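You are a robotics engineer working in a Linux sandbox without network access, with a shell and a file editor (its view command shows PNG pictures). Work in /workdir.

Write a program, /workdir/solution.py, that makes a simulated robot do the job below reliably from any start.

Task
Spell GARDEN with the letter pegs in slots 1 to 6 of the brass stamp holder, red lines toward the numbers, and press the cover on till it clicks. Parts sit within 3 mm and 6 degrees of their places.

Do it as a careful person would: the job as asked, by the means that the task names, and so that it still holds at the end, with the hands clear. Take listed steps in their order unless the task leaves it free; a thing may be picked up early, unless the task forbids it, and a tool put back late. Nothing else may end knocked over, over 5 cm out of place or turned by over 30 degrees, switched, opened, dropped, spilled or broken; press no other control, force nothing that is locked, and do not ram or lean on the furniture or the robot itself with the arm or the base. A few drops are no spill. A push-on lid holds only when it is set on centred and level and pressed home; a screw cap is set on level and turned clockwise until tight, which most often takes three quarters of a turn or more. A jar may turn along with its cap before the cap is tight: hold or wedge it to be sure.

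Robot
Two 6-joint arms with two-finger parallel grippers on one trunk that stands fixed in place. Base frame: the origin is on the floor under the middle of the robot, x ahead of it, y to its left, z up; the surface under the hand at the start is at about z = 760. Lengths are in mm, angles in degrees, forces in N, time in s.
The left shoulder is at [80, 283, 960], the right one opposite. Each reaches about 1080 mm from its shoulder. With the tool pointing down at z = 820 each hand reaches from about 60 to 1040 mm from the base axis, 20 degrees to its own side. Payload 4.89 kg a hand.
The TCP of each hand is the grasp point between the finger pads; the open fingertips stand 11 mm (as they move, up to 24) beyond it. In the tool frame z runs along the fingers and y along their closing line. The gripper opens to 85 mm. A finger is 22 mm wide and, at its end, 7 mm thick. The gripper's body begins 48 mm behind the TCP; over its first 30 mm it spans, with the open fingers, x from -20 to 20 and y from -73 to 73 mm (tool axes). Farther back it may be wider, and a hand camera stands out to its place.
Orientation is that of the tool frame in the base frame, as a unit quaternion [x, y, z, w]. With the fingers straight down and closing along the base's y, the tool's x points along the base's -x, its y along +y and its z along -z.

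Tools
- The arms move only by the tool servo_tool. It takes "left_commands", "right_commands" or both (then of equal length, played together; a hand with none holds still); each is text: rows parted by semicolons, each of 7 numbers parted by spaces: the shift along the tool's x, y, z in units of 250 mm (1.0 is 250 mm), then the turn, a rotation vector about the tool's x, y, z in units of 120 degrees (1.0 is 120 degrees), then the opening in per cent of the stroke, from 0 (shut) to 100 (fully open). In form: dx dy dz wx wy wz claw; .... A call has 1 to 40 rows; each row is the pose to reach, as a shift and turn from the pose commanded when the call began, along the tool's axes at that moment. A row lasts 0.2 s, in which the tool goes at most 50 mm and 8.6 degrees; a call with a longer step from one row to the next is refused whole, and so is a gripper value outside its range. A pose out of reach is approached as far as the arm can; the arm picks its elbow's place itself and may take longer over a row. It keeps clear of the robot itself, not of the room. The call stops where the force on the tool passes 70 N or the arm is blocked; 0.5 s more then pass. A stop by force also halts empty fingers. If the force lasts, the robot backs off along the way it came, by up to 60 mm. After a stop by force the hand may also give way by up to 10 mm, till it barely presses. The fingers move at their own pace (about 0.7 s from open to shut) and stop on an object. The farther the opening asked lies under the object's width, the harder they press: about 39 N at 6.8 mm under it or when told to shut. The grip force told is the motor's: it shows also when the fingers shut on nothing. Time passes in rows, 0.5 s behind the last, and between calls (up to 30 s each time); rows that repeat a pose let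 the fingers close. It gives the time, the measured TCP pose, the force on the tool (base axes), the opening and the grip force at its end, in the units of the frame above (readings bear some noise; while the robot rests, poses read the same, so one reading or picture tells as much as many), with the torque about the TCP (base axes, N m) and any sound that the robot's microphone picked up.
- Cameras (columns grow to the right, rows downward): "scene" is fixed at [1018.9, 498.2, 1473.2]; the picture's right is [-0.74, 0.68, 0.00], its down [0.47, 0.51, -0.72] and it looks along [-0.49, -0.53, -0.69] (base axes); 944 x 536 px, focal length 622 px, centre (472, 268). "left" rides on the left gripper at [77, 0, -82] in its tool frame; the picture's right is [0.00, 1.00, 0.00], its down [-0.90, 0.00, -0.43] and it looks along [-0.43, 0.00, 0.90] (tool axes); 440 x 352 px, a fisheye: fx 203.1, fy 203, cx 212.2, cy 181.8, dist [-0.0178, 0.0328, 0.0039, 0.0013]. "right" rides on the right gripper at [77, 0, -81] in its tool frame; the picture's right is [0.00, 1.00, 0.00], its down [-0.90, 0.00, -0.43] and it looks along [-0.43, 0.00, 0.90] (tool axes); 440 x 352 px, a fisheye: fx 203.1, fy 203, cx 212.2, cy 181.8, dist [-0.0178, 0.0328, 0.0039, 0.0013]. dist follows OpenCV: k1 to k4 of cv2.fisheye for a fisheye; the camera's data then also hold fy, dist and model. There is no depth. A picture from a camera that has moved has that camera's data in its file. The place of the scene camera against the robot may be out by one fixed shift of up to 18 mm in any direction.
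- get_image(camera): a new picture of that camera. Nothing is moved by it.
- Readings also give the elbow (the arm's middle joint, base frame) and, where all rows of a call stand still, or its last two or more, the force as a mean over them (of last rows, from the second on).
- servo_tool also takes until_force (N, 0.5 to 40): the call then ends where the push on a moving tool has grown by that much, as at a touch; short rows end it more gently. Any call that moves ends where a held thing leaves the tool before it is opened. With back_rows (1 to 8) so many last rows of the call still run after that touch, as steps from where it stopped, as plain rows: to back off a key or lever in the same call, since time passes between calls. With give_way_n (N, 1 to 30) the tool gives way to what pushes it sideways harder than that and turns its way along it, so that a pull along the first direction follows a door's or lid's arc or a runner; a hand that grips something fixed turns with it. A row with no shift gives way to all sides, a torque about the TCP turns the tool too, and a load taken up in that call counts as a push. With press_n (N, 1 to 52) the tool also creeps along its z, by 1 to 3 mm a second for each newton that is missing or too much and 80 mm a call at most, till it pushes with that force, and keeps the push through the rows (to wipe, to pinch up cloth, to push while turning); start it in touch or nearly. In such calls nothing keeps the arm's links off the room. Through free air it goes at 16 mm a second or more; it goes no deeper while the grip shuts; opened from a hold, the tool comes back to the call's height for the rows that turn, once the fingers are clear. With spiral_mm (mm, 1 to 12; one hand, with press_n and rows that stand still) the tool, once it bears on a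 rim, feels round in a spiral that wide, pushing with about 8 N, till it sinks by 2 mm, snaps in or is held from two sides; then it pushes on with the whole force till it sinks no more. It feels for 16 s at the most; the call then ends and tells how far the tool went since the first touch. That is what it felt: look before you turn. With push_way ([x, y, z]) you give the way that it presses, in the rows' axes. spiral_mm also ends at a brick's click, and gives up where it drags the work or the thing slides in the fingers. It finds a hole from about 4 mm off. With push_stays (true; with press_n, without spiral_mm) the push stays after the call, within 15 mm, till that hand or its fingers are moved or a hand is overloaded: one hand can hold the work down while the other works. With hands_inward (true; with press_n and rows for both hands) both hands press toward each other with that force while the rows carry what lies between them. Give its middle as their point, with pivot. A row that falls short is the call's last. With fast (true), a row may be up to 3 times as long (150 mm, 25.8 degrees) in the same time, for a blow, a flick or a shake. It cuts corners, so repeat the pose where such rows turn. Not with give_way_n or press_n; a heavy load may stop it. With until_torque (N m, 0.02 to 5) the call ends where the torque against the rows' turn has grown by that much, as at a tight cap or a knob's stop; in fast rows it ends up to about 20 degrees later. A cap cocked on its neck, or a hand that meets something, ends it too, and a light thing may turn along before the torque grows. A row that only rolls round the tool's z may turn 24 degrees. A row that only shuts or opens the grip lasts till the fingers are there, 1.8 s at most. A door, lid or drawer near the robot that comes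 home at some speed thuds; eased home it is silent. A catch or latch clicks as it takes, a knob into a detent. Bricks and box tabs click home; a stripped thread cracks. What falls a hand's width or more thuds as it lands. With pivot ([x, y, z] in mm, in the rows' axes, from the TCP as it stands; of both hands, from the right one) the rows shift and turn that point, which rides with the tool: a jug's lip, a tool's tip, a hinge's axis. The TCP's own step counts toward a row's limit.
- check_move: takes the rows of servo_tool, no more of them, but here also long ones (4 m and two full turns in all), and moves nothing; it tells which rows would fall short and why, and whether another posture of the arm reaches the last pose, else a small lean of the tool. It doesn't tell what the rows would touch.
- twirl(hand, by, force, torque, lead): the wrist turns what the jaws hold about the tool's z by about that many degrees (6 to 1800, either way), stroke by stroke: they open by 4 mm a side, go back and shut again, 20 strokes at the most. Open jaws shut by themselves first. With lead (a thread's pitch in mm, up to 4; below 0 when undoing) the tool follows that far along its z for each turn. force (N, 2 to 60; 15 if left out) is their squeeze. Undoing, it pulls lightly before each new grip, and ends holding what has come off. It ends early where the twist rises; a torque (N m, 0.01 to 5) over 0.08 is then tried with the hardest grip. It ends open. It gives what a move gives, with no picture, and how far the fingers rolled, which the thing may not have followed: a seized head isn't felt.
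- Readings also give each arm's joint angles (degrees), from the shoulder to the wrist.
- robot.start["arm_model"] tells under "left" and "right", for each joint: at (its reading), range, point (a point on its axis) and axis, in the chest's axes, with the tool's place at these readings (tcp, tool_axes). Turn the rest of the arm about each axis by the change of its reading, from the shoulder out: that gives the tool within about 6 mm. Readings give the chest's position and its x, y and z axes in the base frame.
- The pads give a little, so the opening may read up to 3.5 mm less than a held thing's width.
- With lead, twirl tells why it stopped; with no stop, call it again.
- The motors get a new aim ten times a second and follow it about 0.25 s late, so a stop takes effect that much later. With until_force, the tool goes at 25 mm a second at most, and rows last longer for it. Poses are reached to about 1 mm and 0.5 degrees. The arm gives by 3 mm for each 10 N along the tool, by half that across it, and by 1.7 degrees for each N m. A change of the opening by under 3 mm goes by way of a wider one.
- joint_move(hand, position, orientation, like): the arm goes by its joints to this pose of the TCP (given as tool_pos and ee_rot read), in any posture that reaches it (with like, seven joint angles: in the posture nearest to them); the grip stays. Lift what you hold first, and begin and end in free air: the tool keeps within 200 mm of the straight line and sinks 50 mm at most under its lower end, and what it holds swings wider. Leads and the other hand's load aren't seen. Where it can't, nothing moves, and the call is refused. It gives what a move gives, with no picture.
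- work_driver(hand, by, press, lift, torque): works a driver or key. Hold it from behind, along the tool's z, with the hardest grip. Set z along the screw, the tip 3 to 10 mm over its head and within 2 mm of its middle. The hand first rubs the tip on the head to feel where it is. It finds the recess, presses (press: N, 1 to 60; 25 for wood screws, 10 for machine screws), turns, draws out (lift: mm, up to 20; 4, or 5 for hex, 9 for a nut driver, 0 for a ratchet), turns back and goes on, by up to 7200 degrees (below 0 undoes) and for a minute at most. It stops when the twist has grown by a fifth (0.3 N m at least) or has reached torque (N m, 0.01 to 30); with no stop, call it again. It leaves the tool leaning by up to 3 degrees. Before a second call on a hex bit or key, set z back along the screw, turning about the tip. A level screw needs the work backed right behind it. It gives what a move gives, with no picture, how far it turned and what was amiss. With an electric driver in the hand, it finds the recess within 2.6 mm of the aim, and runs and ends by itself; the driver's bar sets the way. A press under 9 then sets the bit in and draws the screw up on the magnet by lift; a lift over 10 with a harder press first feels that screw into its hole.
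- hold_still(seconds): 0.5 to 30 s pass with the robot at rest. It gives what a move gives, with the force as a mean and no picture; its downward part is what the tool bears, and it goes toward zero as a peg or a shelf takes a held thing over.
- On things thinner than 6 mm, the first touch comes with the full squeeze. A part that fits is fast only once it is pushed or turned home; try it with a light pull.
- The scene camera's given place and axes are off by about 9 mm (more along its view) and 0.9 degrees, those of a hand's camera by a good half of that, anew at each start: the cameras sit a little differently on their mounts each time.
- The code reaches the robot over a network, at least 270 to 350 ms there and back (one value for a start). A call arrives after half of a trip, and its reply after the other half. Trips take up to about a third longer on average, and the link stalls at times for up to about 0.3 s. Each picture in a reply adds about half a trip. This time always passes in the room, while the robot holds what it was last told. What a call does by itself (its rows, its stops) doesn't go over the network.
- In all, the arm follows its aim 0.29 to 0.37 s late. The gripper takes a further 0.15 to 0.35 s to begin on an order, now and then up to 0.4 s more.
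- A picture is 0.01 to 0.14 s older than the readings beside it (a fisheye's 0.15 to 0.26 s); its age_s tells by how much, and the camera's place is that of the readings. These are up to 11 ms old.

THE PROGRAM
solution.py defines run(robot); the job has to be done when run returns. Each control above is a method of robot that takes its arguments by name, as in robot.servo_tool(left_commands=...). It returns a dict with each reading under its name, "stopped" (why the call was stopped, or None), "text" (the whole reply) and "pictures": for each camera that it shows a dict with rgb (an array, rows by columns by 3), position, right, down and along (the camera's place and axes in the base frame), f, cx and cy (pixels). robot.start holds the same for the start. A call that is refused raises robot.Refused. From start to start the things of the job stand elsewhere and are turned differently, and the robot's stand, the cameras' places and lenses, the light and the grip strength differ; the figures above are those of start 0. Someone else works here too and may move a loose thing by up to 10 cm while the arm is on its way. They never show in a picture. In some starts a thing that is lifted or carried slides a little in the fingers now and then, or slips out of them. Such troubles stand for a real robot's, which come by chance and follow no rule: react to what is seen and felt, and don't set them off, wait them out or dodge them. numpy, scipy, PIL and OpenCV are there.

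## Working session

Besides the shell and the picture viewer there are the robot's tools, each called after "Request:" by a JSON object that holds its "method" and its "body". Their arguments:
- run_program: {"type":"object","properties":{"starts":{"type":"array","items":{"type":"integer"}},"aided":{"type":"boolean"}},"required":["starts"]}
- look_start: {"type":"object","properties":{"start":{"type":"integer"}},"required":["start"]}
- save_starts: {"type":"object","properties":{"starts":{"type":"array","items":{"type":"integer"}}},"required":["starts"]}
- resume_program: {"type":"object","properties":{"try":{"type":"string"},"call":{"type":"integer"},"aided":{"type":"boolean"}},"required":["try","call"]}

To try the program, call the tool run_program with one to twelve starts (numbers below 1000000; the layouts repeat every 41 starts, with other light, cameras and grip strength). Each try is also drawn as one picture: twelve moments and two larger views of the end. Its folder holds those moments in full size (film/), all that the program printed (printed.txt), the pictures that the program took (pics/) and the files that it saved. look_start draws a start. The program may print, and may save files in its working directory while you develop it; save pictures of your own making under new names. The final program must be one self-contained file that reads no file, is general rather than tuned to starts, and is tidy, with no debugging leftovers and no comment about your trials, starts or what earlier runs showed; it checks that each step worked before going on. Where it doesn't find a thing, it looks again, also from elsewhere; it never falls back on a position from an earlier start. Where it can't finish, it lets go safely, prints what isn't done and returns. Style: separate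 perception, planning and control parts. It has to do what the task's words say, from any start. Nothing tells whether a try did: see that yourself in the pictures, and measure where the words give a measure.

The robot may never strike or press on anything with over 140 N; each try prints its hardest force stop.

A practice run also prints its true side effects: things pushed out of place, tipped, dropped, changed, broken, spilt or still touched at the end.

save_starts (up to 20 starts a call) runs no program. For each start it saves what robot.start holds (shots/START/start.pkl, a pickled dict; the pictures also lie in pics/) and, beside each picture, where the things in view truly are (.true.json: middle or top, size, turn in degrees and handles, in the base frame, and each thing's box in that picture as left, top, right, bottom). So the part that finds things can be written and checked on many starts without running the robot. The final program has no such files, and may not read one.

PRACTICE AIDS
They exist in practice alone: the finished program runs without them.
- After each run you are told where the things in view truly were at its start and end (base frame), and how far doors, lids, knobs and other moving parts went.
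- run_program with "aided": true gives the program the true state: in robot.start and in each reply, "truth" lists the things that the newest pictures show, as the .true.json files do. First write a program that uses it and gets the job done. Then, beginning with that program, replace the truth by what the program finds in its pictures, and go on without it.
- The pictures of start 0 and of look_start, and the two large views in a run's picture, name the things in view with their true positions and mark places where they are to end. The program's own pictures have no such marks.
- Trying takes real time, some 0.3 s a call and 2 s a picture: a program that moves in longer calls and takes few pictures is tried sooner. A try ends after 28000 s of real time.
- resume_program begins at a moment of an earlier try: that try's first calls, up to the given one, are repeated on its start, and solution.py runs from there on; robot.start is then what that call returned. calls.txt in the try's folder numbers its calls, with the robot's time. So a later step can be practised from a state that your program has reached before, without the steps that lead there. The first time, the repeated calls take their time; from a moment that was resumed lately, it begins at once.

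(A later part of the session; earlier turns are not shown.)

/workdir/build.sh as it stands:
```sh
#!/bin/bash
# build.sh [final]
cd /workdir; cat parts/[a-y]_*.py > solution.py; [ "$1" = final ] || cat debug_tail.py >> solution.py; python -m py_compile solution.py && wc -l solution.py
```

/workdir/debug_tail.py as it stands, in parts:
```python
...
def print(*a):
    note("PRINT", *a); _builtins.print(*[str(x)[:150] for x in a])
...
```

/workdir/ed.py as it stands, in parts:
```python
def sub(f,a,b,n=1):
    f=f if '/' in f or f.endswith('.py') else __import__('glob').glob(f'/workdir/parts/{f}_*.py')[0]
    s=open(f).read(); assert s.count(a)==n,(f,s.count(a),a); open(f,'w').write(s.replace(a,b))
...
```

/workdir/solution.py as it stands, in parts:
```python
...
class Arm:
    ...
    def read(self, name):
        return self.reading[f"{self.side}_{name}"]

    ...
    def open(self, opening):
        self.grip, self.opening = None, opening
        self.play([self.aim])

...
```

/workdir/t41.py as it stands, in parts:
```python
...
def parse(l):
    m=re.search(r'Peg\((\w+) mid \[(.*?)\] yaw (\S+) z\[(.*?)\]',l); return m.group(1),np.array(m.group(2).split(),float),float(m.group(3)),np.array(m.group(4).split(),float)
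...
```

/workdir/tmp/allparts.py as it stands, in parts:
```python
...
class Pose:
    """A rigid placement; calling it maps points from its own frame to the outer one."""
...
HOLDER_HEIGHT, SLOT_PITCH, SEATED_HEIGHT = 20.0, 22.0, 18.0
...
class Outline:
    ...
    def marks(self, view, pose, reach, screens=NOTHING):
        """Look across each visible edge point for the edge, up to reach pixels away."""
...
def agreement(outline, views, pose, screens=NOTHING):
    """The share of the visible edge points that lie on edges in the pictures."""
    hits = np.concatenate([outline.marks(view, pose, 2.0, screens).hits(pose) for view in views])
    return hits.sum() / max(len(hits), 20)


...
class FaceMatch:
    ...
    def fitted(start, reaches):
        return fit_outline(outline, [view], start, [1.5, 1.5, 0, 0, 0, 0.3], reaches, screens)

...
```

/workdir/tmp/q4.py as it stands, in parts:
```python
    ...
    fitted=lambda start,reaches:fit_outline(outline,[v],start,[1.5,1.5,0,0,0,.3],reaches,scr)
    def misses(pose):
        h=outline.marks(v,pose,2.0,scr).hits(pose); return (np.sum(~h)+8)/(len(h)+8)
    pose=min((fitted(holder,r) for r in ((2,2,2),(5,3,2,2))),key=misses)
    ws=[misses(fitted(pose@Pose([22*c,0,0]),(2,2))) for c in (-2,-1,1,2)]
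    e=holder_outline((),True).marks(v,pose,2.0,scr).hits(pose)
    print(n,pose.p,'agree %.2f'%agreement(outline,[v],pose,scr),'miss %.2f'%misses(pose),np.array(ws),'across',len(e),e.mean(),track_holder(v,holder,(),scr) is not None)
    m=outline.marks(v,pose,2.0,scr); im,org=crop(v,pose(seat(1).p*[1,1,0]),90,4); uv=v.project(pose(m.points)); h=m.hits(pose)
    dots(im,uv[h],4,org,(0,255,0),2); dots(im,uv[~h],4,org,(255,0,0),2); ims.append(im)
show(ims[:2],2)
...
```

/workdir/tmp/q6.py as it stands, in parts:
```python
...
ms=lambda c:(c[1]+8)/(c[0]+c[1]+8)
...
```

```bash
cd /workdir; cat >> tmp/q6.py <<'E'
print('====')
for n,key in (('old',lambda c:-ms(c)),('new',lambda c:c[0]-2*c[1])):
    d=np.array([r[8][int(np.argmax([key(c) for c in r[7]]))] for r in good]); print(n,np.percentile(d,[50,90,99,100]).round(2))
E
python tmp/q6.py | sed -n '/====/,$p'
cat > tmp/e2.py <<'E'
from ed import *
sub('e','''    def misses(pose):
        hits = outline.marks(view, pose, 2.0, screens).hits(pose)
        return (np.sum(~hits) + 8) / (len(hits) + 8)

    pose = min((fitted(holder, reaches) for reaches in ((2, 2, 2), (5, 3, 2, 2))), key=misses)
    by_whole_slots = min(misses(fitted(pose @ Pose([SLOT_PITCH * count, 0, 0]), (2, 2))) for count in (-2, -1, 1, 2))
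    suits = agreement(outline, [view], pose, screens) > 0.65 and misses(pose) < by_whole_slots + 0.05
''','''    def support(pose):
        hits = outline.marks(view, pose, 2.0, screens).hits(pose)
        return np.sum(hits) - 2 * np.sum(~hits)

    pose = max((fitted(holder, reaches) for reaches in ((2, 2, 2), (5, 3, 2, 2))), key=support)
    by_whole_slots = max(support(fitted(pose @ Pose([SLOT_PITCH * count, 0, 0]), (2, 2))) for count in (-2, -1, 1, 2))
    suits = agreement(outline, [view], pose, screens) > 0.65 and support(pose) > by_whole_slots - 8
''')
E
PYTHONPATH=.:$PYTHONPATH python tmp/e2.py; PYTHONPATH=.:tmp:$PYTHONPATH python tmp/q4.py | sed -n 3,7p; cat parts/f_planning.py
```

```text
====
old [0.01 0.03 0.14 0.79]
new [0.01 0.03 0.14 0.79]
78 [625.83  74.72 779.74] agree 0.95 miss 0.13 [0.53 0.47 0.4  0.44] across 44 0.8863636363636364 True
81 [626.39  74.38 779.74] agree 0.86 miss 0.21 [0.45 0.3  0.26 0.18] across 45 0.7555555555555555 True
88 [626.52  74.4  779.74] agree 0.91 miss 0.17 [0.43 0.26 0.24 0.13] across 45 0.8444444444444444 True
95 [626.49  74.31 779.74] agree 0.90 miss 0.18 [0.5  0.37 0.31 0.23] across 45 0.8222222222222222 True
102 [626.19  74.54 779.74] agree 0.91 miss 0.17 [0.43 0.27 0.2  0.13] across 45 0.8444444444444444 True


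# ======================================================================================
# Planning: what is known, paths, reach, grips
# ======================================================================================

SAFE_HEIGHT = 60.0     # nothing in the working area stands higher above the table
TRAVEL_HEIGHT = 122.0  # at this height of the TCP the hand and its load clear all that
FULL_OPENING = 85.0


class Scene:
    """What is known of the table and the things on it."""

    def __init__(self):
        self.table, self.holder, self.cover = NOMINAL_TABLE, None, None
        self.filled, self.pegs, self.spots = (), [], []
        self.spare_homes = {}

    def seat(self, slot):
        return self.holder @ seat(slot)

    def peg(self, letter):
        return max((peg for peg in self.pegs if peg.letter == letter), key=lambda peg: peg.likeness, default=None)

    def set_pegs(self, pegs):
        """Each letter exists once: of two pegs that seem to bear it, the upright or better read one keeps it."""
        self.pegs, known = pegs, {WORD[slot] for slot in self.filled}
        for peg in sorted(pegs, key=lambda peg: (not peg.upright, -peg.likeness)):
            peg.letter = None if peg.letter in known else peg.letter
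            known.add(peg.letter)

    def solids(self, *without):
        """All things on the table but the given ones."""
        solid = sum((PEG.at(seat(slot)) for slot in self.filled), HOLDER).at(self.holder)
        if self.cover and self.cover not in without:
            solid += COVER.at(self.cover)
        return sum((peg.solid for peg in self.pegs if peg not in without), solid)

    def even_under(self, solid):
        """Is the ground even all along a thing, from the one to the other of its last two boxes?"""
        points = np.linspace(*solid.centres[-2:], 9)
        return norm((points[:, None] - self.spots)[..., :2]).min(1).max() < 15

    def shortfall(self, solid):
        """How much higher a solid has to be to pass over everything."""
        return max(0.0, self.table + SAFE_HEIGHT - solid.corners[..., 2].min())


def tool_turn(yaw, tilt=0.0):
    """The tool pointing down, turned by yaw; a positive tilt raises its camera."""
    return rot_z(yaw) @ rot([0, tilt, 0]) @ DOWN


def lean_and_yaw(R):
    """A tool's orientation as its lean from the vertical (a rotation vector) and its yaw."""
    axis = np.cross(-UP, R[:, 2])
    lean = unit(axis) * np.degrees(np.arctan2(norm(axis), -R[2, 2]))
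    return lean, Pose(R=rot(-lean) @ R @ DOWN).yaw


def line(a, b, step, long_way=False):
    """Tool poses from a to b, each within one row's reach of the one before."""
    (lean_a, yaw_a), (lean_b, yaw_b) = lean_and_yaw(a.R), lean_and_yaw(b.R)
    spin = wrap(yaw_b - yaw_a)
    spin -= 360.0 * np.sign(spin) * long_way
    count = int(np.ceil(max(norm(b.p - a.p) / step, (abs(spin) + norm(lean_b - lean_a)) / 8.3, 1)))
    return [Pose(a.p + t * (b.p - a.p), rot(lean_a + t * (lean_b - lean_a)) @ tool_turn(yaw_a + t * spin))
            for t in np.arange(1, count + 1) / count]


class Kinematics:
    """The joints of one arm, from the robot's own model."""

    def __init__(self, start, side):
        model = start["arm_model"][side]
        chest = Pose(start["chest position"], np.transpose(start["chest axes"]))
        self.used = [i for i, (low, high) in enumerate(model["range"]) if high > low]
        self.zero = np.array(model["at"])[self.used]
        self.low, self.high = np.array(model["range"])[self.used].T
        self.points = chest(np.array(model["point"])[self.used])
        self.axes = unit(np.array(model["axis"])[self.used] @ chest.R.T)
        self.tool = chest @ Pose(model["tcp"], np.transpose(model["tool_axes"]))
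        self.base = self.points[0]

    def forward(self, q):
        link, points, axes = Pose(), [], []
        for point, axis, angle in zip(self.points, self.axes, q - self.zero):
            points.append(link(point))
            axes.append(link.R @ axis)
            R = rot(axis * angle)
            link = link @ Pose(point - R @ point, R)
        return link @ self.tool, np.array(points), np.array(axes)

    def solve(self, goal, q):
        """Joint angles near q that put the tool at the goal, or None."""
        for _ in range(20):
            tool, points, axes = self.forward(q)
            error = np.r_[goal.p - tool.p, 300.0 * np.radians(turn_of(goal.R @ tool.R.T))]
            if norm(error) < 0.5:
                return q
            J = np.hstack([np.cross(axes, tool.p - points), 300.0 * axes]).T
            step = np.degrees(np.linalg.solve(J.T @ J + 25.0 * np.eye(len(q)), J.T @ error))
            q = q + step / max(1.0, np.abs(step).max() / 20.0)
        return None

    def within_limits(self, q, margin):
        return q is not None and np.all(q > self.low + margin) and np.all(q < self.high - margin)

    def reaches(self, goal, table):
        """Can the tool take this pose with travel to spare in each joint and the wrist above the things?"""
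        q = self.zero.copy()
        q[0] += self.axes[0, 2] * wrap(heading(goal.p - self.base) - heading(self.tool.p - self.base))
        q[-1] += self.axes[-1, 2] * wrap(lean_and_yaw(goal.R)[1] - lean_and_yaw(self.forward(q)[0].R)[1])
        q = self.solve(goal, q)
        if q is None:
            return False
        q[-1] = wrap(q[-1])
        return self.within_limits(q, 9.0) and self.forward(q)[1][3:5, 2].min() > table + SAFE_HEIGHT + 65

    def follow(self, poses, q):
        for pose in poses:
            q = self.solve(pose, q)
            if not self.within_limits(q, 1.0):
                return None
        return q

    def route(self, pose, q, legs):
        """Poses along legs (end, step), turning the way round that the wrist allows; None if it can't."""
        poses = []
        for end, step in legs:
            ways = ((way, self.follow(way, q)) for way in (line(pose, end, step, long) for long in (False, True)))
            way, q = next((option for option in ways if option[1] is not None), (None, None))
            if way is None:
                return None
            poses, pose = poses + way + [end], end
        return poses


@dataclass(eq=False)
class Grip:
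    """A way to hold a thing: the tool's pose in the thing's frame, and the width between the pads."""
    solid: Boxes
    tool: Pose
    width: float
    cost: float = 0.0


@dataclass
class Pickup:
    """A grip that one arm can take on a thing where it lies, coming in with this opening."""
    side: str
    grip: Grip
    opening: float
    cost: float


def head_grip(turn, tilt, depth, offset=0.0, cost=0.0):
    """A grip on a peg's head, with the fingertips depth beyond its middle and offset along its x."""
    R, width = tool_turn(turn, tilt), HEAD_SIZE[turn % 180 == 0]
    return Grip(PEG, Pose([offset, 0, -HEAD_LENGTH / 2] + R[:, 2] * (depth - fingertip(width)), R), width, cost)


def end_grip(roll, side, depth, offset):
    """A grip on both ends of a peg, with the fingertips depth beyond its axis and offset across it."""
    R = rot_z(roll) @ rot([90 * side, 0, 0])
    return Grip(PEG, Pose(PEG_MIDDLE + R @ [offset, 0, depth - fingertip(PEG_LENGTH)], R), PEG_LENGTH,
                2.0 + abs(offset) / 6 - depth / 6)


def cover_grip(turn, tilt, depth, part=KNOB, radius=KNOB_RADIUS, cost=0.0):
    """A grip on a round part of the cover, with the fingertips depth beyond its middle."""
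    R, width = tool_turn(turn, tilt), 2 * radius
    return Grip(COVER, Pose(part + R[:, 2] * (depth - fingertip(width)), R), width, cost)


def free_side(slot, filled):
    """The way along the row, +1 or -1, that leads off a seated neighbour; 0 if there is none."""
    return (slot - 1 in filled) - (slot + 1 in filled)


def setting_grips(slot, filled):
    """Grips to set a peg with: fingers beside the row, off a seated neighbour, camera over the empty slots."""
    offset = 2.0 * free_side(slot, filled)
    return [head_grip(180, 0, 2, offset), head_grip(0, 0, 2, offset, cost=1.0)]


PLAIN_GRIPS = [head_grip(turn, 0, 2) for turn in range(0, 360, 90)]
TURNING_GRIPS = [head_grip(turn, tilt, depth, cost=-depth / 6) for turn in range(0, 360, 90)
                 for tilt in range(-165, 181, 15) for depth in (0, -3)]
END_GRIPS = [end_grip(roll, side, depth, offset) for roll in range(0, 360, 30) for side in (-1, 1)
             for depth in (0, -3) for offset in (0, -7, 7)]
KNOB_GRIPS = [cover_grip(turn, 0, 9.5) for turn in (90, 270)]
TILTED_KNOB_GRIPS = [cover_grip(turn, tilt, 6) for turn in (90, 270) for tilt in (*range(-90, 91, 15), -66, 66)]
FOOT_GRIPS = [cover_grip(turn, tilt, 7, foot, FOOT_RADIUS, cost=2.0) for foot in FEET for turn in (90, 270)
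              for tilt in (-120, -105, -90, 90, 105, 120)]
RELEASE_LEANS = {0: 0, 90: 1, 105: 1}  # lean at which a thing may be let go: the quarter turns it then lacks


def quarter_turns(R):
    """How many quarter turns a thing with this attitude lacks to stand upright."""
    return 0 if R[2, 2] > 0.985 else 1 if R[2, 2] > -0.6 else 2


def resting(solid, R, spot):
    """The pose in which a solid with this attitude rests with its middle over the spot."""
    corners = solid.at(Pose(R=R)).corners.reshape(-1, 3)
    return Pose(spot - np.r_[corners.mean(0)[:2], corners[:, 2].min()], R)


class Planner:
    """Chooses arms, grips and places for what the scene holds."""

    def __init__(self, scene, kinematics):
        self.scene, self.kinematics, self.failed = scene, kinematics, []

    def reaches(self, side, tool):
        """Can the arm take this pose, and the one above it from which it travels?"""
        above = tool.at_height(max(tool.p[2], self.scene.table + TRAVEL_HEIGHT))
        return all(self.kinematics[side].reaches(pose, self.scene.table) for pose in (above, tool))

    def approach(self, tool, opening):
        """The tool drawn back along its fingers until the hand is above everything."""
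        back = self.scene.shortfall(hand(opening).at(tool)) / -tool.R[2, 2]
        return tool @ Pose([0, 0, -max(back, 25.0)])

    def room(self, tool, opening, obstacles=NOTHING):
        """The hand's clearance in this pose and on its way in; all but the fingers keep well off the table."""
        heights = hand(opening).at(tool).corners[..., 2].min(1) - self.scene.table
        room = min(heights[:4].min(), heights[4:].min() - 17)
        for back in (0, 12, 30, 55):
            solid = hand(opening).at(tool @ Pose([0, 0, -back]))
            room = min(room, solid[:4].gap(obstacles), solid[4:].gap(obstacles) - 4)
        return room

    def pickups(self, pose, grips, obstacles, least_room):
        """The ways to pick up a thing, the best first."""
        found = []
        for grip in grips:
            tool = pose @ grip.tool
            lean = norm(lean_and_yaw(tool.R)[0])
            if lean > 55 or abs(tool.R[2, 1]) > 0.45:
                continue
            room, opening = max((min(self.room(tool, grip.width + play, obstacles), play / 2), grip.width + play)
                                for play in (7, 12))
            if room < least_room:
                continue
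            tried = sum(is_at(tool, other, 12, 20) for other in self.failed)
            cost = grip.cost + lean / 40 + 0.6 * (6 - room) + 4 * tried
            found += [Pickup(side, grip, opening, cost + norm(tool.p - arm.base) / 300)
                      for side, arm in self.kinematics.items()
                      if self.reaches(side, tool) and self.reaches(side, self.approach(tool, opening))]
        return sorted(found, key=lambda pickup: pickup.cost)

    def delivery(self, pose, grips, goal, obstacles, least_room=2.0):
        """A pickup with which the thing can go straight to its goal, or None."""
        return next((pickup for pickup in self.pickups(pose, grips, obstacles, least_room)
                     if self.reaches(pickup.side, goal @ pickup.grip.tool)), None)

    def releases(self, grip, lacking):
        """Tilts of the tool at which a thing in this grip can be let go to lack so many quarter turns."""
        for tilt in sorted(range(-45, 61, 15), key=abs):
            R = tool_turn(0, tilt) @ grip.tool.R.T
            lean = np.degrees(np.arccos(np.clip(R[2, 2], -1, 1)))
            if RELEASE_LEANS.get(15 * round(lean / 15)) == lacking and np.abs(R[2]).max() > 0.95:
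                if self.room(resting(grip.solid, R, self.scene.table * UP) @ grip.tool, grip.width + 10) > 3:
                    yield tilt

    def places(self, side, grip, tilt, tool, obstacles):
        """Poses in which an arm can put down what it holds, the handiest from this tool pose first."""
        yaw = lean_and_yaw(tool.R)[1]
        middle = np.mean([arm.base for arm in self.kinematics.values()], 0)

        def effort(spot):
            return norm(spot - tool.p) / 250 + norm(spot - middle) / 150 + max(0.0, 600 - spot[0]) / 40

        taken = []
        for spot in sorted(self.scene.spots, key=effort):
            free = Boxes.spanning((-1, 1, -1, 1, 0, 30)).at(Pose(spot)).gap(obstacles, 45.0) >= 45
            if free and len(taken) < 14 and all(norm(spot - other) > 50 for other in taken):
                taken.append(spot)
        poses = [resting(grip.solid, tool_turn(yaw + spin, tilt) @ grip.tool.R.T, spot)
                 for spot in taken for spin in sorted(range(-150, 181, 30), key=abs)]
        for pose in sorted(poses, key=lambda pose: not self.scene.even_under(grip.solid.at(pose))):
            there, solid = pose @ grip.tool, grip.solid.at(pose)
            if (np.abs(solid.corners[..., 0] - 640).max() < 120 and solid.gap(obstacles) > 12
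                    and self.room(there, grip.width + 10, obstacles) > 3
                    and self.reaches(side, there) and self.reaches(side, self.approach(there, grip.width + 10))):
                yield pose

    def refuges(self, side, grip, tool):
        """Poses in which to put down something that can't be brought to its goal."""
        tilt = next(itertools.chain(self.releases(grip, 0), self.releases(grip, 1)), 0)
        return self.places(side, grip, tilt, tool, self.scene.solids())

    def workable(self, pose, grips, goal, obstacles):
        """Could a peg let go in this pose be brought to its goal, or else be stood up, with the next grip?"""
        if quarter_turns(pose.R) == 0:
            return self.delivery(pose, grips, goal, obstacles)
        axis = unit(np.cross(UP, pose.R[:, 2]))
        flat = resting(PEG, rot(axis * np.degrees(np.arcsin(pose.R[2, 2]))) @ pose.R,
                       np.r_[pose(PEG_MIDDLE)[:2], self.scene.table])
        return self.pickups(flat, self.standing_grips[PEG], obstacles, 3.0)

    @cached_property
    def standing_grips(self):
        """For a peg and for the cover: the grips from which it can be let go upright."""
        return {grips[0].solid: [grip for grip in grips if list(self.releases(grip, 0))]
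                for grips in (TURNING_GRIPS, TILTED_KNOB_GRIPS)}

    def relay(self, pose, pickups, lacking, obstacles, suits):
        """One of these pickups, and places that suit to put the thing down from it; None if there is none."""
        ways = [(pickup, tilt) for pickup in pickups for tilt in self.releases(pickup.grip, lacking)]
        for pickup, tilt in sorted(ways, key=lambda way: way[0].cost + abs(way[1]) / 60)[:6]:
            places = filter(suits, self.places(pickup.side, pickup.grip, tilt, pose @ pickup.grip.tool, obstacles))
            first = next(places, None)
            if first:
                return pickup, itertools.chain([first], places)
        return None

    def regrip(self, peg, grips, goal):
        """A relay that brings a peg nearer to a goal that asks for these grips."""
        obstacles = self.scene.solids(peg)
        for least_room in (2.5, 0.5, -2.0):
            pickups = self.pickups(peg.pose, TURNING_GRIPS + END_GRIPS, obstacles, least_room)
            for lacking in range(min(quarter_turns(peg.pose.R), 1) + 1):
                plan = self.relay(peg.pose, pickups, lacking, obstacles,
                                  lambda pose: self.workable(pose, grips, goal, obstacles))
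                if plan:
                    return plan
        return None

    def cover_delivery(self, cover):
        """A pickup with which a cover in this pose can go straight on, and its place on the holder; or None."""
        holder, obstacles = self.scene.holder, self.scene.solids(self.scene.cover)
        turns = sorted((0, 180), key=lambda turn: abs(wrap(holder.yaw + turn - cover.yaw)))
        for place in (Pose(PLATE_HEIGHT * UP, rot_z(turn)) for turn in turns if cover.R[2, 2] > 0.95):
            pickup = self.delivery(cover, KNOB_GRIPS, holder @ place, obstacles, -1.0)
            if pickup:
                return pickup, place
        return None

    def cover_relay(self):
        """A relay that stands the cover where it can be put on from, or else lays it where it can be stood up."""
        cover, obstacles = self.scene.cover, self.scene.solids(self.scene.cover)
        pickups = self.pickups(cover, TILTED_KNOB_GRIPS + FOOT_GRIPS, obstacles, -1.0)

        def lies_handy(pose):
            return pose.R[2, 2] < -0.1 and self.pickups(pose, self.standing_grips[COVER], obstacles, 0.5)

        return (self.relay(cover, pickups, 0, obstacles, self.cover_delivery)
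                or self.relay(cover, pickups, 1, obstacles, lies_handy))

    def viewpoint(self, side, mount, target, distance, yaw, tilt):
        """A tool pose from which the camera looks at the target, drawn in to where the arm reaches."""
        R = tool_turn(yaw, tilt)
        tool = Pose(target - R @ mount([0, -0.15 * distance, 0.99 * distance]), R)
        tool = tool.shifted(self.scene.shortfall(hand(FULL_OPENING).at(tool)) * UP)
        inward = unit((self.kinematics[side].base - tool.p) * [1, 1, 0])
        return next((pose for pose in (tool.shifted(inward * pull) for pull in range(0, 130, 15))
                     if self.reaches(side, pose)), None)
```

```bash
cd /workdir; ./build.sh final; rm -rf tmp/parts_050; cp -r parts tmp/parts_050; cp solution.py tmp/solution_050.py; awk 'length>120{print FILENAME": "FNR}' solution.py; python - <<'E'
import ast,re,collections
src=open('solution.py').read(); t=ast.parse(src)
names=[n.name for n in ast.walk(t) if isinstance(n,(ast.FunctionDef,ast.ClassDef))]+[x.id for n in t.body if isinstance(n,ast.Assign) for g in n.targets for x in ast.walk(g) if isinstance(x,ast.Name)]
print('unused:',[n for n in names if not n.startswith('__') and len(re.findall(r'\b'+n+r'\b',src))<2])
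E
```

```text
2009 solution.py
unused: []
```

Request:
{"method": "run_program", "body": {"starts": [3000,3001,3002,3003,3004,3005,3006,3007,3008,3009,3010,3011], "aided": false}}

```text
start 3000: the program ran to its end; ended at 449 s after 182 calls; force stops 0; side effects: none; picture: runs/050_start3000/film.png
truly, at the start (base frame, mm): stamp holder middle [683.0, -79.0, 777.0], turned 52.0 degrees; letter g peg middle [616.0, 246.0, 786.0], turned 17.0 degrees; letter a peg middle [753.0, 97.0, 786.0], turned -122.0 degrees; letter r peg middle [575.0, -250.0, 786.0], turned 30.0 degrees; letter d peg middle [615.0, 122.0, 786.0], turned -143.0 degrees; letter e peg middle [794.0, 213.0, 786.0], turned -27.0 degrees; letter n peg middle [766.0, -337.0, 786.0], turned -34.0 degrees; clear cover middle [720.0, -299.0, 793.0], turned -89.0 degrees; letter b peg middle [620.0, -301.0, 786.0], turned 94.0 degrees; second letter board middle [675.0, -299.0, 764.0], turned -89.0 degrees; letter t peg middle [690.0, 195.0, 786.0], turned -10.0 degrees; letter s peg middle [750.0, 156.0, 786.0], turned 171.0 degrees; first letter board middle [693.0, 163.0, 764.0], turned -94.0 degrees; square acrylic block middle [852.0, -222.0, 770.0], turned -77.0 degrees; long lettering stamp middle [852.0, -222.0, 764.0], turned 103.0 degrees; ink pad lid middle [914.0, -328.0, 766.0], turned -4.0 degrees
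truly, at the end (base frame, mm): stamp holder middle [682.0, -79.0, 777.0], turned 52.0 degrees; letter g peg middle [646.0, -120.0, 779.0], turned 53.0 degrees; letter a peg middle [660.0, -103.0, 779.0], turned 52.0 degrees; letter r peg middle [673.0, -85.0, 779.0], turned 53.0 degrees; letter d peg middle [687.0, -68.0, 779.0], turned 53.0 degrees; letter e peg middle [700.0, -51.0, 779.0], turned 52.0 degrees; letter n peg middle [714.0, -33.0, 779.0], turned 53.0 degrees; clear cover middle [680.0, -77.0, 805.0], turned -127.0 degrees; letter b peg middle [620.0, -301.0, 786.0], turned 94.0 degrees; second letter board middle [675.0, -299.0, 764.0], turned -89.0 degrees; white tag middle [840.0, -660.0, 760.0], turned -96.0 degrees; letter t peg middle [690.0, 195.0, 786.0], turned -10.0 degrees
GARDEN is set and the cover has clicked on.

start 3001: the program ran to its end; ended at 529 s after 218 calls; force stops 0; side effects: none; picture: runs/050_start3001/film.png
truly, at the start (base frame, mm): stamp holder middle [631.0, 106.0, 777.0], turned 36.0 degrees; letter g peg middle [603.0, 475.0, 786.0], turned -48.0 degrees; letter a peg middle [582.0, 344.0, 786.0], turned 28.0 degrees; letter r peg middle [519.0, -181.0, 786.0], turned 71.0 degrees; letter d peg middle [547.0, 511.0, 773.0], turned -11.0 degrees; letter e peg middle [633.0, 288.0, 786.0], turned -37.0 degrees; letter n peg middle [587.0, -240.0, 770.0], turned -117.0 degrees; clear cover middle [698.0, -144.0, 789.0], turned 9.0 degrees; letter b peg middle [560.0, -98.0, 786.0], turned 92.0 degrees; letter t peg middle [607.0, 413.0, 786.0], turned -4.0 degrees; second letter board middle [615.0, -99.0, 764.0], turned -91.0 degrees; first letter board middle [613.0, 382.0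, 764.0], turned -88.0 degrees; letter s peg middle [672.0, 382.0, 786.0], turned 177.0 degrees; square acrylic block middle [802.0, -22.0, 770.0], turned -77.0 degrees; long lettering stamp middle [802.0, -22.0, 764.0], turned 103.0 degrees; ink pad lid middle [864.0, -128.0, 766.0], turned -4.0 degrees
truly, at the end (base frame, mm): stamp holder middle [652.0, 179.0, 777.0], turned 34.0 degrees; letter g peg middle [605.0, 151.0, 779.0], turned 34.0 degrees; letter a peg middle [623.0, 164.0, 779.0], turned 34.0 degrees; letter r peg middle [642.0, 176.0, 779.0], turned 34.0 degrees; letter d peg middle [660.0, 188.0, 779.0], turned 34.0 degrees; letter e peg middle [678.0, 200.0, 779.0], turned 33.0 degrees; letter n peg middle [696.0, 213.0, 779.0], turned 34.0 degrees; clear cover middle [651.0, 182.0, 805.0], turned 34.0 degrees; letter t peg middle [607.0, 413.0, 786.0], turned -4.0 degrees; first letter board middle [613.0, 382.0, 764.0], turned -88.0 degrees; letter s peg middle [672.0, 382.0, 786.0], turned 177.0 degrees; white tag middle [790.0, -460.0, 760.0], turned -96.0 degrees; heat tool switch middle [910.0, -471.0, 820.0], slid to 0.0 (shut 0.0, open 12.0)
truly, parts that move: heat tool switch slides from 0 (shut) to 12 (open) mm: 0 at the start, 0 to 0 on the way, 0 at the end
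GARDEN is set and the cover has clicked on.

start 3002: the program ran to its end; ended at 483 s after 197 calls; force stops 0; side effects: none; picture: runs/050_start3002/film.png
truly, at the start (base frame, mm): stamp holder middle [632.0, 140.0, 777.0], turned 13.0 degrees; letter g peg middle [608.0, 326.0, 786.0], turned 77.0 degrees; letter a peg middle [547.0, 430.0, 786.0], turned -19.0 degrees; letter r peg middle [515.0, -41.0, 786.0], turned 99.0 degrees; letter d peg middle [622.0, 362.0, 786.0], turned 0.0 degrees; letter e peg middle [650.0, 445.0, 786.0], turned -120.0 degrees; letter n peg middle [670.0, -21.0, 786.0], turned 108.0 degrees; clear cover middle [657.0, -148.0, 789.0], turned 116.0 degrees; letter b peg middle [559.0, -106.0, 786.0], turned 94.0 degrees; second letter board middle [614.0, -105.0, 764.0], turned -89.0 degrees; letter t peg middle [633.0, 408.0, 786.0], turned -19.0 degrees; square acrylic block middle [802.0, -21.0, 770.0], turned -77.0 degrees; long lettering stamp middle [802.0, -21.0, 764.0], turned 103.0 degrees; letter s peg middle [687.0, 361.0, 786.0], turned 162.0 degrees; first letter board middle [631.0, 376.0, 764.0], turned -103.0 degrees; ink pad lid middle [864.0, -128.0, 766.0], turned -4.0 degrees
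truly, at the end (base frame, mm): stamp holder middle [632.0, 140.0, 777.0], turned 13.0 degrees; letter g peg middle [578.0, 130.0, 779.0], turned 13.0 degrees; letter a peg middle [599.0, 136.0, 779.0], turned 13.0 degrees; letter r peg middle [621.0, 141.0, 779.0], turned 13.0 degrees; letter d peg middle [642.0, 146.0, 779.0], turned 13.0 degrees; letter e peg middle [663.0, 151.0, 779.0], turned 13.0 degrees; letter n peg middle [685.0, 155.0, 779.0], turned 13.0 degrees; clear cover middle [631.0, 143.0, 805.0], turned -167.0 degrees; letter t peg middle [633.0, 408.0, 786.0], turned -19.0 degrees; first letter board middle [631.0, 376.0, 764.0], turned -103.0 degrees; letter s peg middle [687.0, 361.0, 786.0], turned 162.0 degrees; white tag middle [790.0, -460.0, 760.0], turned -96.0 degrees; heat tool switch middle [910.0, -471.0, 820.0], slid to 0.0 (shut 0.0, open 12.0)
truly, parts that move: heat tool switch slides from 0 (shut) to 12 (open) mm: 0 at the start, 0 to 0 on the way, 0 at the end
set_letter: the left hand lost what it held
GARDEN is set and the cover has clicked on.

start 3003: the program ran to its end; ended at 604 s after 231 calls; force stops 0; side effects: none; picture: runs/050_start3003/film.png
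truly, at the start (base frame, mm): stamp holder middle [667.0, -63.0, 777.0], turned -77.0 degrees; letter g peg middle [691.0, 66.0, 778.0], turned -84.0 degrees; letter a peg middle [655.0, 281.0, 786.0], turned -104.0 degrees; letter r peg middle [562.0, -146.0, 770.0], turned 81.0 degrees; letter d peg middle [744.0, 145.0, 778.0], turned 41.0 degrees; letter e peg middle [598.0, 329.0, 770.0], turned 129.0 degrees; letter n peg middle [483.0, -273.0, 773.0], turned -87.0 degrees; clear cover middle [702.0, -352.0, 789.0], turned -6.0 degrees; letter b peg middle [575.0, -290.0, 786.0], turned 93.0 degrees; letter t peg middle [603.0, 201.0, 786.0], turned 10.0 degrees; second letter board middle [630.0, -290.0, 764.0], turned -90.0 degrees; letter s peg middle [673.0, 186.0, 786.0], turned -169.0 degrees; first letter board middle [617.0, 171.0, 764.0], turned -74.0 degrees; square acrylic block middle [802.0, -221.0, 770.0], turned -77.0 degrees; long lettering stamp middle [802.0, -221.0, 764.0], turned 103.0 degrees; ink pad lid middle [864.0, -328.0, 766.0], turned -4.0 degrees
truly, at the end (base frame, mm): stamp holder middle [667.0, -63.0, 777.0], turned -77.0 degrees; letter g peg middle [658.0, -9.0, 779.0], turned -78.0 degrees; letter a peg middle [663.0, -31.0, 779.0], turned -78.0 degrees; letter r peg middle [668.0, -52.0, 779.0], turned -77.0 degrees; letter d peg middle [672.0, -74.0, 779.0], turned -78.0 degrees; letter e peg middle [678.0, -95.0, 779.0], turned -78.0 degrees; letter n peg middle [683.0, -117.0, 779.0], turned -77.0 degrees; clear cover middle [670.0, -63.0, 805.0], turned -77.0 degrees; letter b peg middle [575.0, -290.0, 786.0], turned 93.0 degrees; second letter board middle [630.0, -290.0, 764.0], turned -90.0 degrees; white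 tag middle [790.0, -660.0, 760.0], turned -96.0 degrees; letter t peg middle [604.0, 201.0, 786.0], turned 10.0 degrees; letter s peg middle [673.0, 186.0, 786.0], turned -169.0 degrees; first letter board middle [617.0, 171.0, 764.0], turned -74.0 degrees
GARDEN is set and the cover has clicked on.

start 3004: the program ran to its end; ended at 421 s after 176 calls; force stops 0; side effects: none; picture: runs/050_start3004/film.png
truly, at the start (base frame, mm): stamp holder middle [647.0, 30.0, 777.0], turned -49.0 degrees; letter g peg middle [515.0, 235.0, 778.0], turned 11.0 degrees; letter a peg middle [723.0, 183.0, 786.0], turned -140.0 degrees; letter r peg middle [593.0, -296.0, 786.0], turned -63.0 degrees; letter d peg middle [656.0, 222.0, 786.0], turned 41.0 degrees; letter e peg middle [540.0, 171.0, 786.0], turned 159.0 degrees; letter n peg middle [610.0, -168.0, 786.0], turned -19.0 degrees; clear cover middle [653.0, -304.0, 789.0], turned 82.0 degrees; letter b peg middle [550.0, -197.0, 786.0], turned 83.0 degrees; letter t peg middle [625.0, 302.0, 786.0], turned -6.0 degrees; letter s peg middle [688.0, 268.0, 786.0], turned 175.0 degrees; second letter board middle [604.0, -206.0, 764.0], turned -100.0 degrees; first letter board middle [630.0, 270.0, 764.0], turned -90.0 degrees; square acrylic block middle [802.0, -122.0, 770.0], turned -77.0 degrees; long lettering stamp middle [802.0, -122.0, 764.0], turned 103.0 degrees; ink pad lid middle [864.0, -228.0, 766.0], turned -4.0 degrees
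truly, at the end (base frame, mm): stamp holder middle [647.0, 30.0, 777.0], turned -49.0 degrees; letter g peg middle [613.0, 74.0, 779.0], turned -49.0 degrees; letter a peg middle [628.0, 57.0, 779.0], turned -49.0 degrees; letter r peg middle [642.0, 41.0, 779.0], turned -50.0 degrees; letter d peg middle [656.0, 23.0, 779.0], turned -49.0 degrees; letter e peg middle [671.0, 7.0, 779.0], turned -49.0 degrees; letter n peg middle [685.0, -10.0, 779.0], turned -49.0 degrees; clear cover middle [649.0, 32.0, 805.0], turned 131.0 degrees; letter t peg middle [625.0, 302.0, 786.0], turned -6.0 degrees; white tag middle [790.0, -560.0, 760.0], turned -96.0 degrees; first letter board middle [630.0, 270.0, 764.0], turned -90.0 degrees; letter s peg middle [688.0, 268.0, 786.0], turned 175.0 degrees; letter b peg middle [550.0, -197.0, 786.0], turned 83.0 degrees; second letter board middle [604.0, -206.0, 764.0], turned -100.0 degrees; heat tool switch middle [910.0, -571.0, 820.0], slid to 0.0 (shut 0.0, open 12.0)
truly, parts that move: heat tool switch slides from 0 (shut) to 12 (open) mm: 0 at the start, 0 to 0 on the way, 0 at the end
GARDEN is set and the cover has clicked on.

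start 3005: the program ran to its end; ended at 451 s after 180 calls; force stops 0; side effects: none; picture: runs/050_start3005/film.png
truly, at the start (base frame, mm): stamp holder middle [638.0, 167.0, 777.0], turned 25.0 degrees; letter g peg middle [561.0, 518.0, 773.0], turned -33.0 degrees; letter a peg middle [692.0, 328.0, 786.0], turned -95.0 degrees; letter r peg middle [521.0, -31.0, 786.0], turned 180.0 degrees; letter d peg middle [551.0, 291.0, 786.0], turned 81.0 degrees; letter e peg middle [621.0, 335.0, 786.0], turned 57.0 degrees; letter n peg middle [520.0, -152.0, 786.0], turned 34.0 degrees; clear cover middle [653.0, -188.0, 789.0], turned 103.0 degrees; letter b peg middle [563.0, -71.0, 786.0], turned 92.0 degrees; second letter board middle [618.0, -72.0, 764.0], turned -91.0 degrees; letter t peg middle [608.0, 401.0, 786.0], turned 0.0 degrees; letter s peg middle [674.0, 374.0, 786.0], turned -179.0 degrees; first letter board middle [617.0, 370.0, 764.0], turned -84.0 degrees; square acrylic block middle [802.0, -22.0, 770.0], turned -77.0 degrees; long lettering stamp middle [802.0, -22.0, 764.0], turned 103.0 degrees; ink pad lid middle [864.0, -128.0, 766.0], turned -4.0 degrees
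truly, at the end (base frame, mm): stamp holder middle [638.0, 167.0, 777.0], turned 25.0 degrees; letter g peg middle [587.0, 146.0, 779.0], turned 25.0 degrees; letter a peg middle [607.0, 156.0, 779.0], turned 25.0 degrees; letter r peg middle [627.0, 165.0, 779.0], turned 25.0 degrees; letter d peg middle [647.0, 174.0, 779.0], turned 24.0 degrees; letter e peg middle [667.0, 183.0, 779.0], turned 25.0 degrees; letter n peg middle [687.0, 192.0, 779.0], turned 25.0 degrees; clear cover middle [637.0, 169.0, 805.0], turned 24.0 degrees; letter t peg middle [608.0, 401.0, 786.0], turned 0.0 degrees; first letter board middle [617.0, 370.0, 764.0], turned -84.0 degrees; letter s peg middle [674.0, 374.0, 786.0], turned -179.0 degrees; white tag middle [790.0, -460.0, 760.0], turned -96.0 degrees
truly, parts that move: heat tool switch slides from 0 (shut) to 12 (open) mm: 0 at the start, 0 to 0 on the way, 0 at the end
GARDEN is set and the cover has clicked on.

start 3006: the program ran to its end; ended at 535 s after 214 calls; force stops 0; side effects: none; picture: runs/050_start3006/film.png
truly, at the start (base frame, mm): stamp holder middle [624.0, 72.0, 777.0], turned -28.0 degrees; letter g peg middle [716.0, 244.0, 786.0], turned -67.0 degrees; letter a peg middle [477.0, 305.0, 770.0], turned -4.0 degrees; letter r peg middle [534.0, -107.0, 786.0], turned -146.0 degrees; letter d peg middle [569.0, 299.0, 786.0], turned -169.0 degrees; letter e peg middle [555.0, 471.0, 770.0], turned 78.0 degrees; letter n peg middle [649.0, -92.0, 786.0], turned -165.0 degrees; clear cover middle [651.0, -237.0, 789.0], turned 111.0 degrees; letter b peg middle [569.0, -156.0, 786.0], turned 96.0 degrees; second letter board middle [624.0, -154.0, 764.0], turned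 -87.0 degrees; letter t peg middle [621.0, 348.0, 786.0], turned -2.0 degrees; letter s peg middle [686.0, 319.0, 786.0], turned 179.0 degrees; first letter board middle [628.0, 316.0, 764.0], turned -86.0 degrees; square acrylic block middle [802.0, -72.0, 770.0], turned -77.0 degrees; long lettering stamp middle [802.0, -72.0, 764.0], turned 103.0 degrees; ink pad lid middle [864.0, -178.0, 766.0], turned -4.0 degrees
truly, at the end (base frame, mm): stamp holder middle [624.0, 72.0, 777.0], turned -28.0 degrees; letter g peg middle [577.0, 100.0, 779.0], turned -27.0 degrees; letter a peg middle [596.0, 90.0, 779.0], turned -28.0 degrees; letter r peg middle [616.0, 80.0, 779.0], turned -28.0 degrees; letter d peg middle [635.0, 69.0, 779.0], turned -28.0 degrees; letter e peg middle [654.0, 60.0, 779.0], turned -28.0 degrees; letter n peg middle [674.0, 49.0, 779.0], turned -28.0 degrees; clear cover middle [625.0, 75.0, 805.0], turned 153.0 degrees; letter t peg middle [621.0, 348.0, 786.0], turned -2.0 degrees; first letter board middle [628.0, 316.0, 764.0], turned -86.0 degrees; letter s peg middle [686.0, 319.0, 786.0], turned 179.0 degrees; white tag middle [790.0, -510.0, 760.0], turned -96.0 degrees; letter b peg middle [569.0, -156.0, 786.0], turned 96.0 degrees; heat tool switch middle [910.0, -521.0, 820.0], slid to 0.0 (shut 0.0, open 12.0)
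truly, parts that move: heat tool switch slides from 0 (shut) to 12 (open) mm: 0 at the start, 0 to 0 on the way, 0 at the end
GARDEN is set and the cover has clicked on.

start 3007: the program ran to its end; ended at 550 s after 219 calls; force stops 0; side effects: none; picture: runs/050_start3007/film.png
truly, at the start (base frame, mm): stamp holder middle [636.0, -61.0, 777.0], turned -145.0 degrees; letter g peg middle [701.0, 45.0, 770.0], turned -93.0 degrees; letter a peg middle [552.0, 215.0, 786.0], turned 72.0 degrees; letter r peg middle [521.0, -229.0, 786.0], turned 163.0 degrees; letter d peg middle [664.0, 57.0, 778.0], turned 6.0 degrees; letter e peg middle [763.0, 201.0, 772.0], turned 0.0 degrees; letter n peg middle [519.0, -331.0, 786.0], turned -145.0 degrees; clear cover middle [650.0, -381.0, 789.0], turned 66.0 degrees; letter t peg middle [620.0, 216.0, 786.0], turned -3.0 degrees; letter s peg middle [684.0, 185.0, 786.0], turned 178.0 degrees; first letter board middle [626.0, 184.0, 764.0], turned -87.0 degrees; letter b peg middle [535.0, -275.0, 786.0], turned 94.0 degrees; second letter board middle [590.0, -274.0, 764.0], turned -89.0 degrees; square acrylic block middle [802.0, -222.0, 770.0], turned -77.0 degrees; long lettering stamp middle [802.0, -222.0, 764.0], turned 103.0 degrees; ink pad lid middle [864.0, -328.0, 766.0], turned -4.0 degrees
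truly, at the end (base frame, mm): stamp holder middle [563.0, -19.0, 777.0], turned -148.0 degrees; letter g peg middle [611.0, 8.0, 779.0], turned -148.0 degrees; letter a peg middle [592.0, -4.0, 779.0], turned -148.0 degrees; letter r peg middle [573.0, -16.0, 779.0], turned -148.0 degrees; letter d peg middle [555.0, -28.0, 779.0], turned -148.0 degrees; letter e peg middle [536.0, -39.0, 779.0], turned -148.0 degrees; letter n peg middle [518.0, -51.0, 779.0], turned -148.0 degrees; clear cover middle [564.0, -21.0, 805.0], turned 32.0 degrees; letter b peg middle [535.0, -275.0, 786.0], turned 94.0 degrees; second letter board middle [590.0, -274.0, 764.0], turned -89.0 degrees; white tag middle [790.0, -660.0, 760.0], turned -96.0 degrees; letter t peg middle [620.0, 216.0, 786.0], turned -3.0 degrees; first letter board middle [626.0, 184.0, 764.0], turned -87.0 degrees; letter s peg middle [684.0, 185.0, 786.0], turned 178.0 degrees
GARDEN is set and the cover has clicked on.

start 3008: the program ran to its end; ended at 623 s after 236 calls; force stops 0; side effects: none; picture: runs/050_start3008/film.png
truly, at the start (base frame, mm): stamp holder middle [625.0, 8.0, 777.0], turned -165.0 degrees; letter g peg middle [610.0, 205.0, 786.0], turned 59.0 degrees; letter a peg middle [537.0, 204.0, 786.0], turned -106.0 degrees; letter r peg middle [593.0, -53.0, 770.0], turned -64.0 degrees; letter d peg middle [554.0, 341.0, 786.0], turned 111.0 degrees; letter e peg middle [665.0, 378.0, 786.0], turned -95.0 degrees; letter n peg middle [671.0, -50.0, 770.0], turned 100.0 degrees; clear cover middle [652.0, -304.0, 789.0], turned -61.0 degrees; letter t peg middle [595.0, 313.0, 786.0], turned -4.0 degrees; letter s peg middle [659.0, 281.0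, 786.0], turned 177.0 degrees; first letter board middle [601.0, 281.0, 764.0], turned -88.0 degrees; letter b peg middle [562.0, -186.0, 786.0], turned 91.0 degrees; second letter board middle [617.0, -188.0, 764.0], turned -92.0 degrees; square acrylic block middle [802.0, -122.0, 770.0], turned -77.0 degrees; pink ledger card middle [866.0, 83.0, 763.0], turned -82.0 degrees; long lettering stamp middle [802.0, -122.0, 764.0], turned 103.0 degrees
truly, at the end (base frame, mm): stamp holder middle [625.0, 8.0, 777.0], turned -165.0 degrees; letter g peg middle [679.0, 20.0, 779.0], turned -164.0 degrees; letter a peg middle [657.0, 14.0, 779.0], turned -165.0 degrees; letter r peg middle [636.0, 7.0, 779.0], turned -165.0 degrees; letter d peg middle [615.0, 2.0, 779.0], turned -165.0 degrees; letter e peg middle [593.0, -4.0, 779.0], turned -165.0 degrees; letter n peg middle [572.0, -10.0, 779.0], turned -165.0 degrees; clear cover middle [625.0, 5.0, 805.0], turned 15.0 degrees; letter t peg middle [595.0, 313.0, 786.0], turned -4.0 degrees; first letter board middle [601.0, 281.0, 764.0], turned -88.0 degrees; letter s peg middle [659.0, 281.0, 786.0], turned 177.0 degrees; white tag middle [790.0, -560.0, 760.0], turned -96.0 degrees; letter b peg middle [562.0, -186.0, 786.0], turned 91.0 degrees; second letter board middle [617.0, -188.0, 764.0], turned -92.0 degrees
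truly, parts that move: heat tool switch slides from 0 (shut) to 12 (open) mm: 0 at the start, 0 to 0 on the way, 0 at the end
GARDEN is set and the cover has clicked on.

start 3009: the program ran to its end; ended at 571 s after 227 calls; force stops 0; side effects: none; picture: runs/050_start3009/film.png
truly, at the start (base frame, mm): stamp holder middle [654.0, 22.0, 777.0], turned 166.0 degrees; letter g peg middle [518.0, 106.0, 786.0], turned -95.0 degrees; letter a peg middle [701.0, 285.0, 786.0], turned -88.0 degrees; letter r peg middle [566.0, -287.0, 786.0], turned 34.0 degrees; letter d peg middle [594.0, 341.0, 770.0], turned 118.0 degrees; letter e peg middle [664.0, 155.0, 786.0], turned -100.0 degrees; letter n peg middle [596.0, -388.0, 773.0], turned 175.0 degrees; clear cover middle [519.0, -188.0, 789.0], turned -90.0 degrees; letter b peg middle [568.0, -240.0, 786.0], turned 90.0 degrees; second letter board middle [623.0, -243.0, 764.0], turned -93.0 degrees; letter t peg middle [607.0, 240.0, 786.0], turned -4.0 degrees; square acrylic block middle [802.0, -172.0, 770.0], turned -77.0 degrees; long lettering stamp middle [802.0, -172.0, 764.0], turned 103.0 degrees; first letter board middle [613.0, 208.0, 764.0], turned -88.0 degrees; letter s peg middle [671.0, 208.0, 786.0], turned 177.0 degrees; ink pad lid middle [864.0, -278.0, 766.0], turned -4.0 degrees
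truly, at the end (base frame, mm): stamp holder middle [654.0, 22.0, 777.0], turned 166.0 degrees; letter g peg middle [707.0, 7.0, 779.0], turned 166.0 degrees; letter a peg middle [685.0, 11.0, 779.0], turned 166.0 degrees; letter r peg middle [664.0, 17.0, 779.0], turned 166.0 degrees; letter d peg middle [643.0, 22.0, 779.0], turned 167.0 degrees; letter e peg middle [621.0, 28.0, 779.0], turned 166.0 degrees; letter n peg middle [600.0, 33.0, 779.0], turned 166.0 degrees; clear cover middle [653.0, 20.0, 805.0], turned -14.0 degrees; letter b peg middle [568.0, -240.0, 786.0], turned 90.0 degrees; letter t peg middle [607.0, 240.0, 786.0], turned -4.0 degrees; white tag middle [790.0, -610.0, 760.0], turned -96.0 degrees; second letter board middle [623.0, -243.0, 764.0], turned -93.0 degrees; first letter board middle [613.0, 208.0, 764.0], turned -88.0 degrees; letter s peg middle [671.0, 208.0, 786.0], turned 177.0 degrees; heat tool switch middle [910.0, -621.0, 820.0], slid to 0.0 (shut 0.0, open 12.0)
truly, parts that move: heat tool switch slides from 0 (shut) to 12 (open) mm: 0 at the start, 0 to 0 on the way, 0 at the end
set_letter: the peg is not where it was
set_letter: the peg is not as it was read
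GARDEN is set and the cover has clicked on.

start 3010: the program ran to its end; ended at 555 s after 212 calls; force stops 0; side effects: none; picture: runs/050_start3010/film.png
truly, at the start (base frame, mm): stamp holder middle [703.0, 95.0, 777.0], turned 132.0 degrees; letter g peg middle [618.0, 392.0, 786.0], turned -5.0 degrees; letter a peg middle [756.0, 263.0, 786.0], turned 87.0 degrees; letter r peg middle [799.0, -233.0, 773.0], turned 97.0 degrees; letter d peg middle [676.0, 259.0, 786.0], turned -33.0 degrees; letter e peg middle [628.0, 434.0, 786.0], turned 130.0 degrees; letter n peg middle [646.0, -243.0, 786.0], turned 74.0 degrees; clear cover middle [699.0, -164.0, 793.0], turned -90.0 degrees; letter t peg middle [673.0, 367.0, 786.0], turned -18.0 degrees; first letter board middle [671.0, 334.0, 764.0], turned -102.0 degrees; letter s peg middle [728.0, 320.0, 786.0], turned 163.0 degrees; letter b peg middle [599.0, -164.0, 786.0], turned 93.0 degrees; second letter board middle [654.0, -164.0, 764.0], turned -90.0 degrees
truly, at the end (base frame, mm): stamp holder middle [703.0, 94.0, 777.0], turned 132.0 degrees; letter g peg middle [738.0, 52.0, 779.0], turned 133.0 degrees; letter a peg middle [723.0, 68.0, 779.0], turned 132.0 degrees; letter r peg middle [708.0, 84.0, 779.0], turned 132.0 degrees; letter d peg middle [693.0, 100.0, 779.0], turned 133.0 degrees; letter e peg middle [679.0, 117.0, 779.0], turned 133.0 degrees; letter n peg middle [664.0, 133.0, 779.0], turned 132.0 degrees; clear cover middle [701.0, 92.0, 805.0], turned -47.0 degrees; letter t peg middle [673.0, 367.0, 786.0], turned -18.0 degrees; first letter board middle [671.0, 334.0, 764.0], turned -102.0 degrees; letter s peg middle [728.0, 320.0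, 786.0], turned 163.0 degrees; white tag middle [840.0, -510.0, 760.0], turned -96.0 degrees; letter b peg middle [599.0, -164.0, 786.0], turned 93.0 degrees
truly, parts that move: heat tool switch slides from 0 (shut) to 12 (open) mm: 0 at the start, 0 to 0 on the way, 0 at the end
GARDEN is set and the cover has clicked on.

start 3011: the program ran to its end; ended at 523 s after 215 calls; force stops 0; side effects: none; picture: runs/050_start3011/film.png
truly, at the start (base frame, mm): stamp holder middle [681.0, 131.0, 777.0], turned 156.0 degrees; letter g peg middle [683.0, 369.0, 786.0], turned -2.0 degrees; letter a peg middle [754.0, 360.0, 786.0], turned 65.0 degrees; letter r peg middle [651.0, 68.0, 773.0], turned -2.0 degrees; letter d peg middle [584.0, 362.0, 786.0], turned 28.0 degrees; letter e peg middle [783.0, 262.0, 778.0], turned 41.0 degrees; letter n peg middle [704.0, -14.0, 786.0], turned -67.0 degrees; clear cover middle [716.0, -203.0, 789.0], turned -107.0 degrees; letter b peg middle [610.0, -89.0, 786.0], turned 91.0 degrees; letter t peg middle [660.0, 441.0, 786.0], turned -10.0 degrees; letter s peg middle [721.0, 403.0, 786.0], turned 171.0 degrees; first letter board middle [663.0, 409.0, 764.0], turned -94.0 degrees; second letter board middle [665.0, -91.0, 764.0], turned -92.0 degrees; square acrylic block middle [852.0, -22.0, 770.0], turned -77.0 degrees; long lettering stamp middle [852.0, -22.0, 764.0], turned 103.0 degrees
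truly, at the end (base frame, mm): stamp holder middle [688.0, 205.0, 777.0], turned 167.0 degrees; letter g peg middle [741.0, 190.0, 779.0], turned 168.0 degrees; letter a peg middle [720.0, 194.0, 779.0], turned 168.0 degrees; letter r peg middle [698.0, 199.0, 779.0], turned 167.0 degrees; letter d peg middle [677.0, 204.0, 779.0], turned 167.0 degrees; letter e peg middle [656.0, 209.0, 779.0], turned 168.0 degrees; letter n peg middle [634.0, 214.0, 779.0], turned 167.0 degrees; clear cover middle [688.0, 202.0, 805.0], turned 167.0 degrees; letter t peg middle [660.0, 441.0, 786.0], turned -10.0 degrees; first letter board middle [663.0, 409.0, 764.0], turned -94.0 degrees; letter s peg middle [721.0, 403.0, 786.0], turned 171.0 degrees; white tag middle [840.0, -460.0, 760.0], turned -96.0 degrees
truly, parts that move: heat tool switch slides from 0 (shut) to 12 (open) mm: 0 at the start, 0 to 0 on the way, 0 at the end
GARDEN is set and the cover has clicked on.
```

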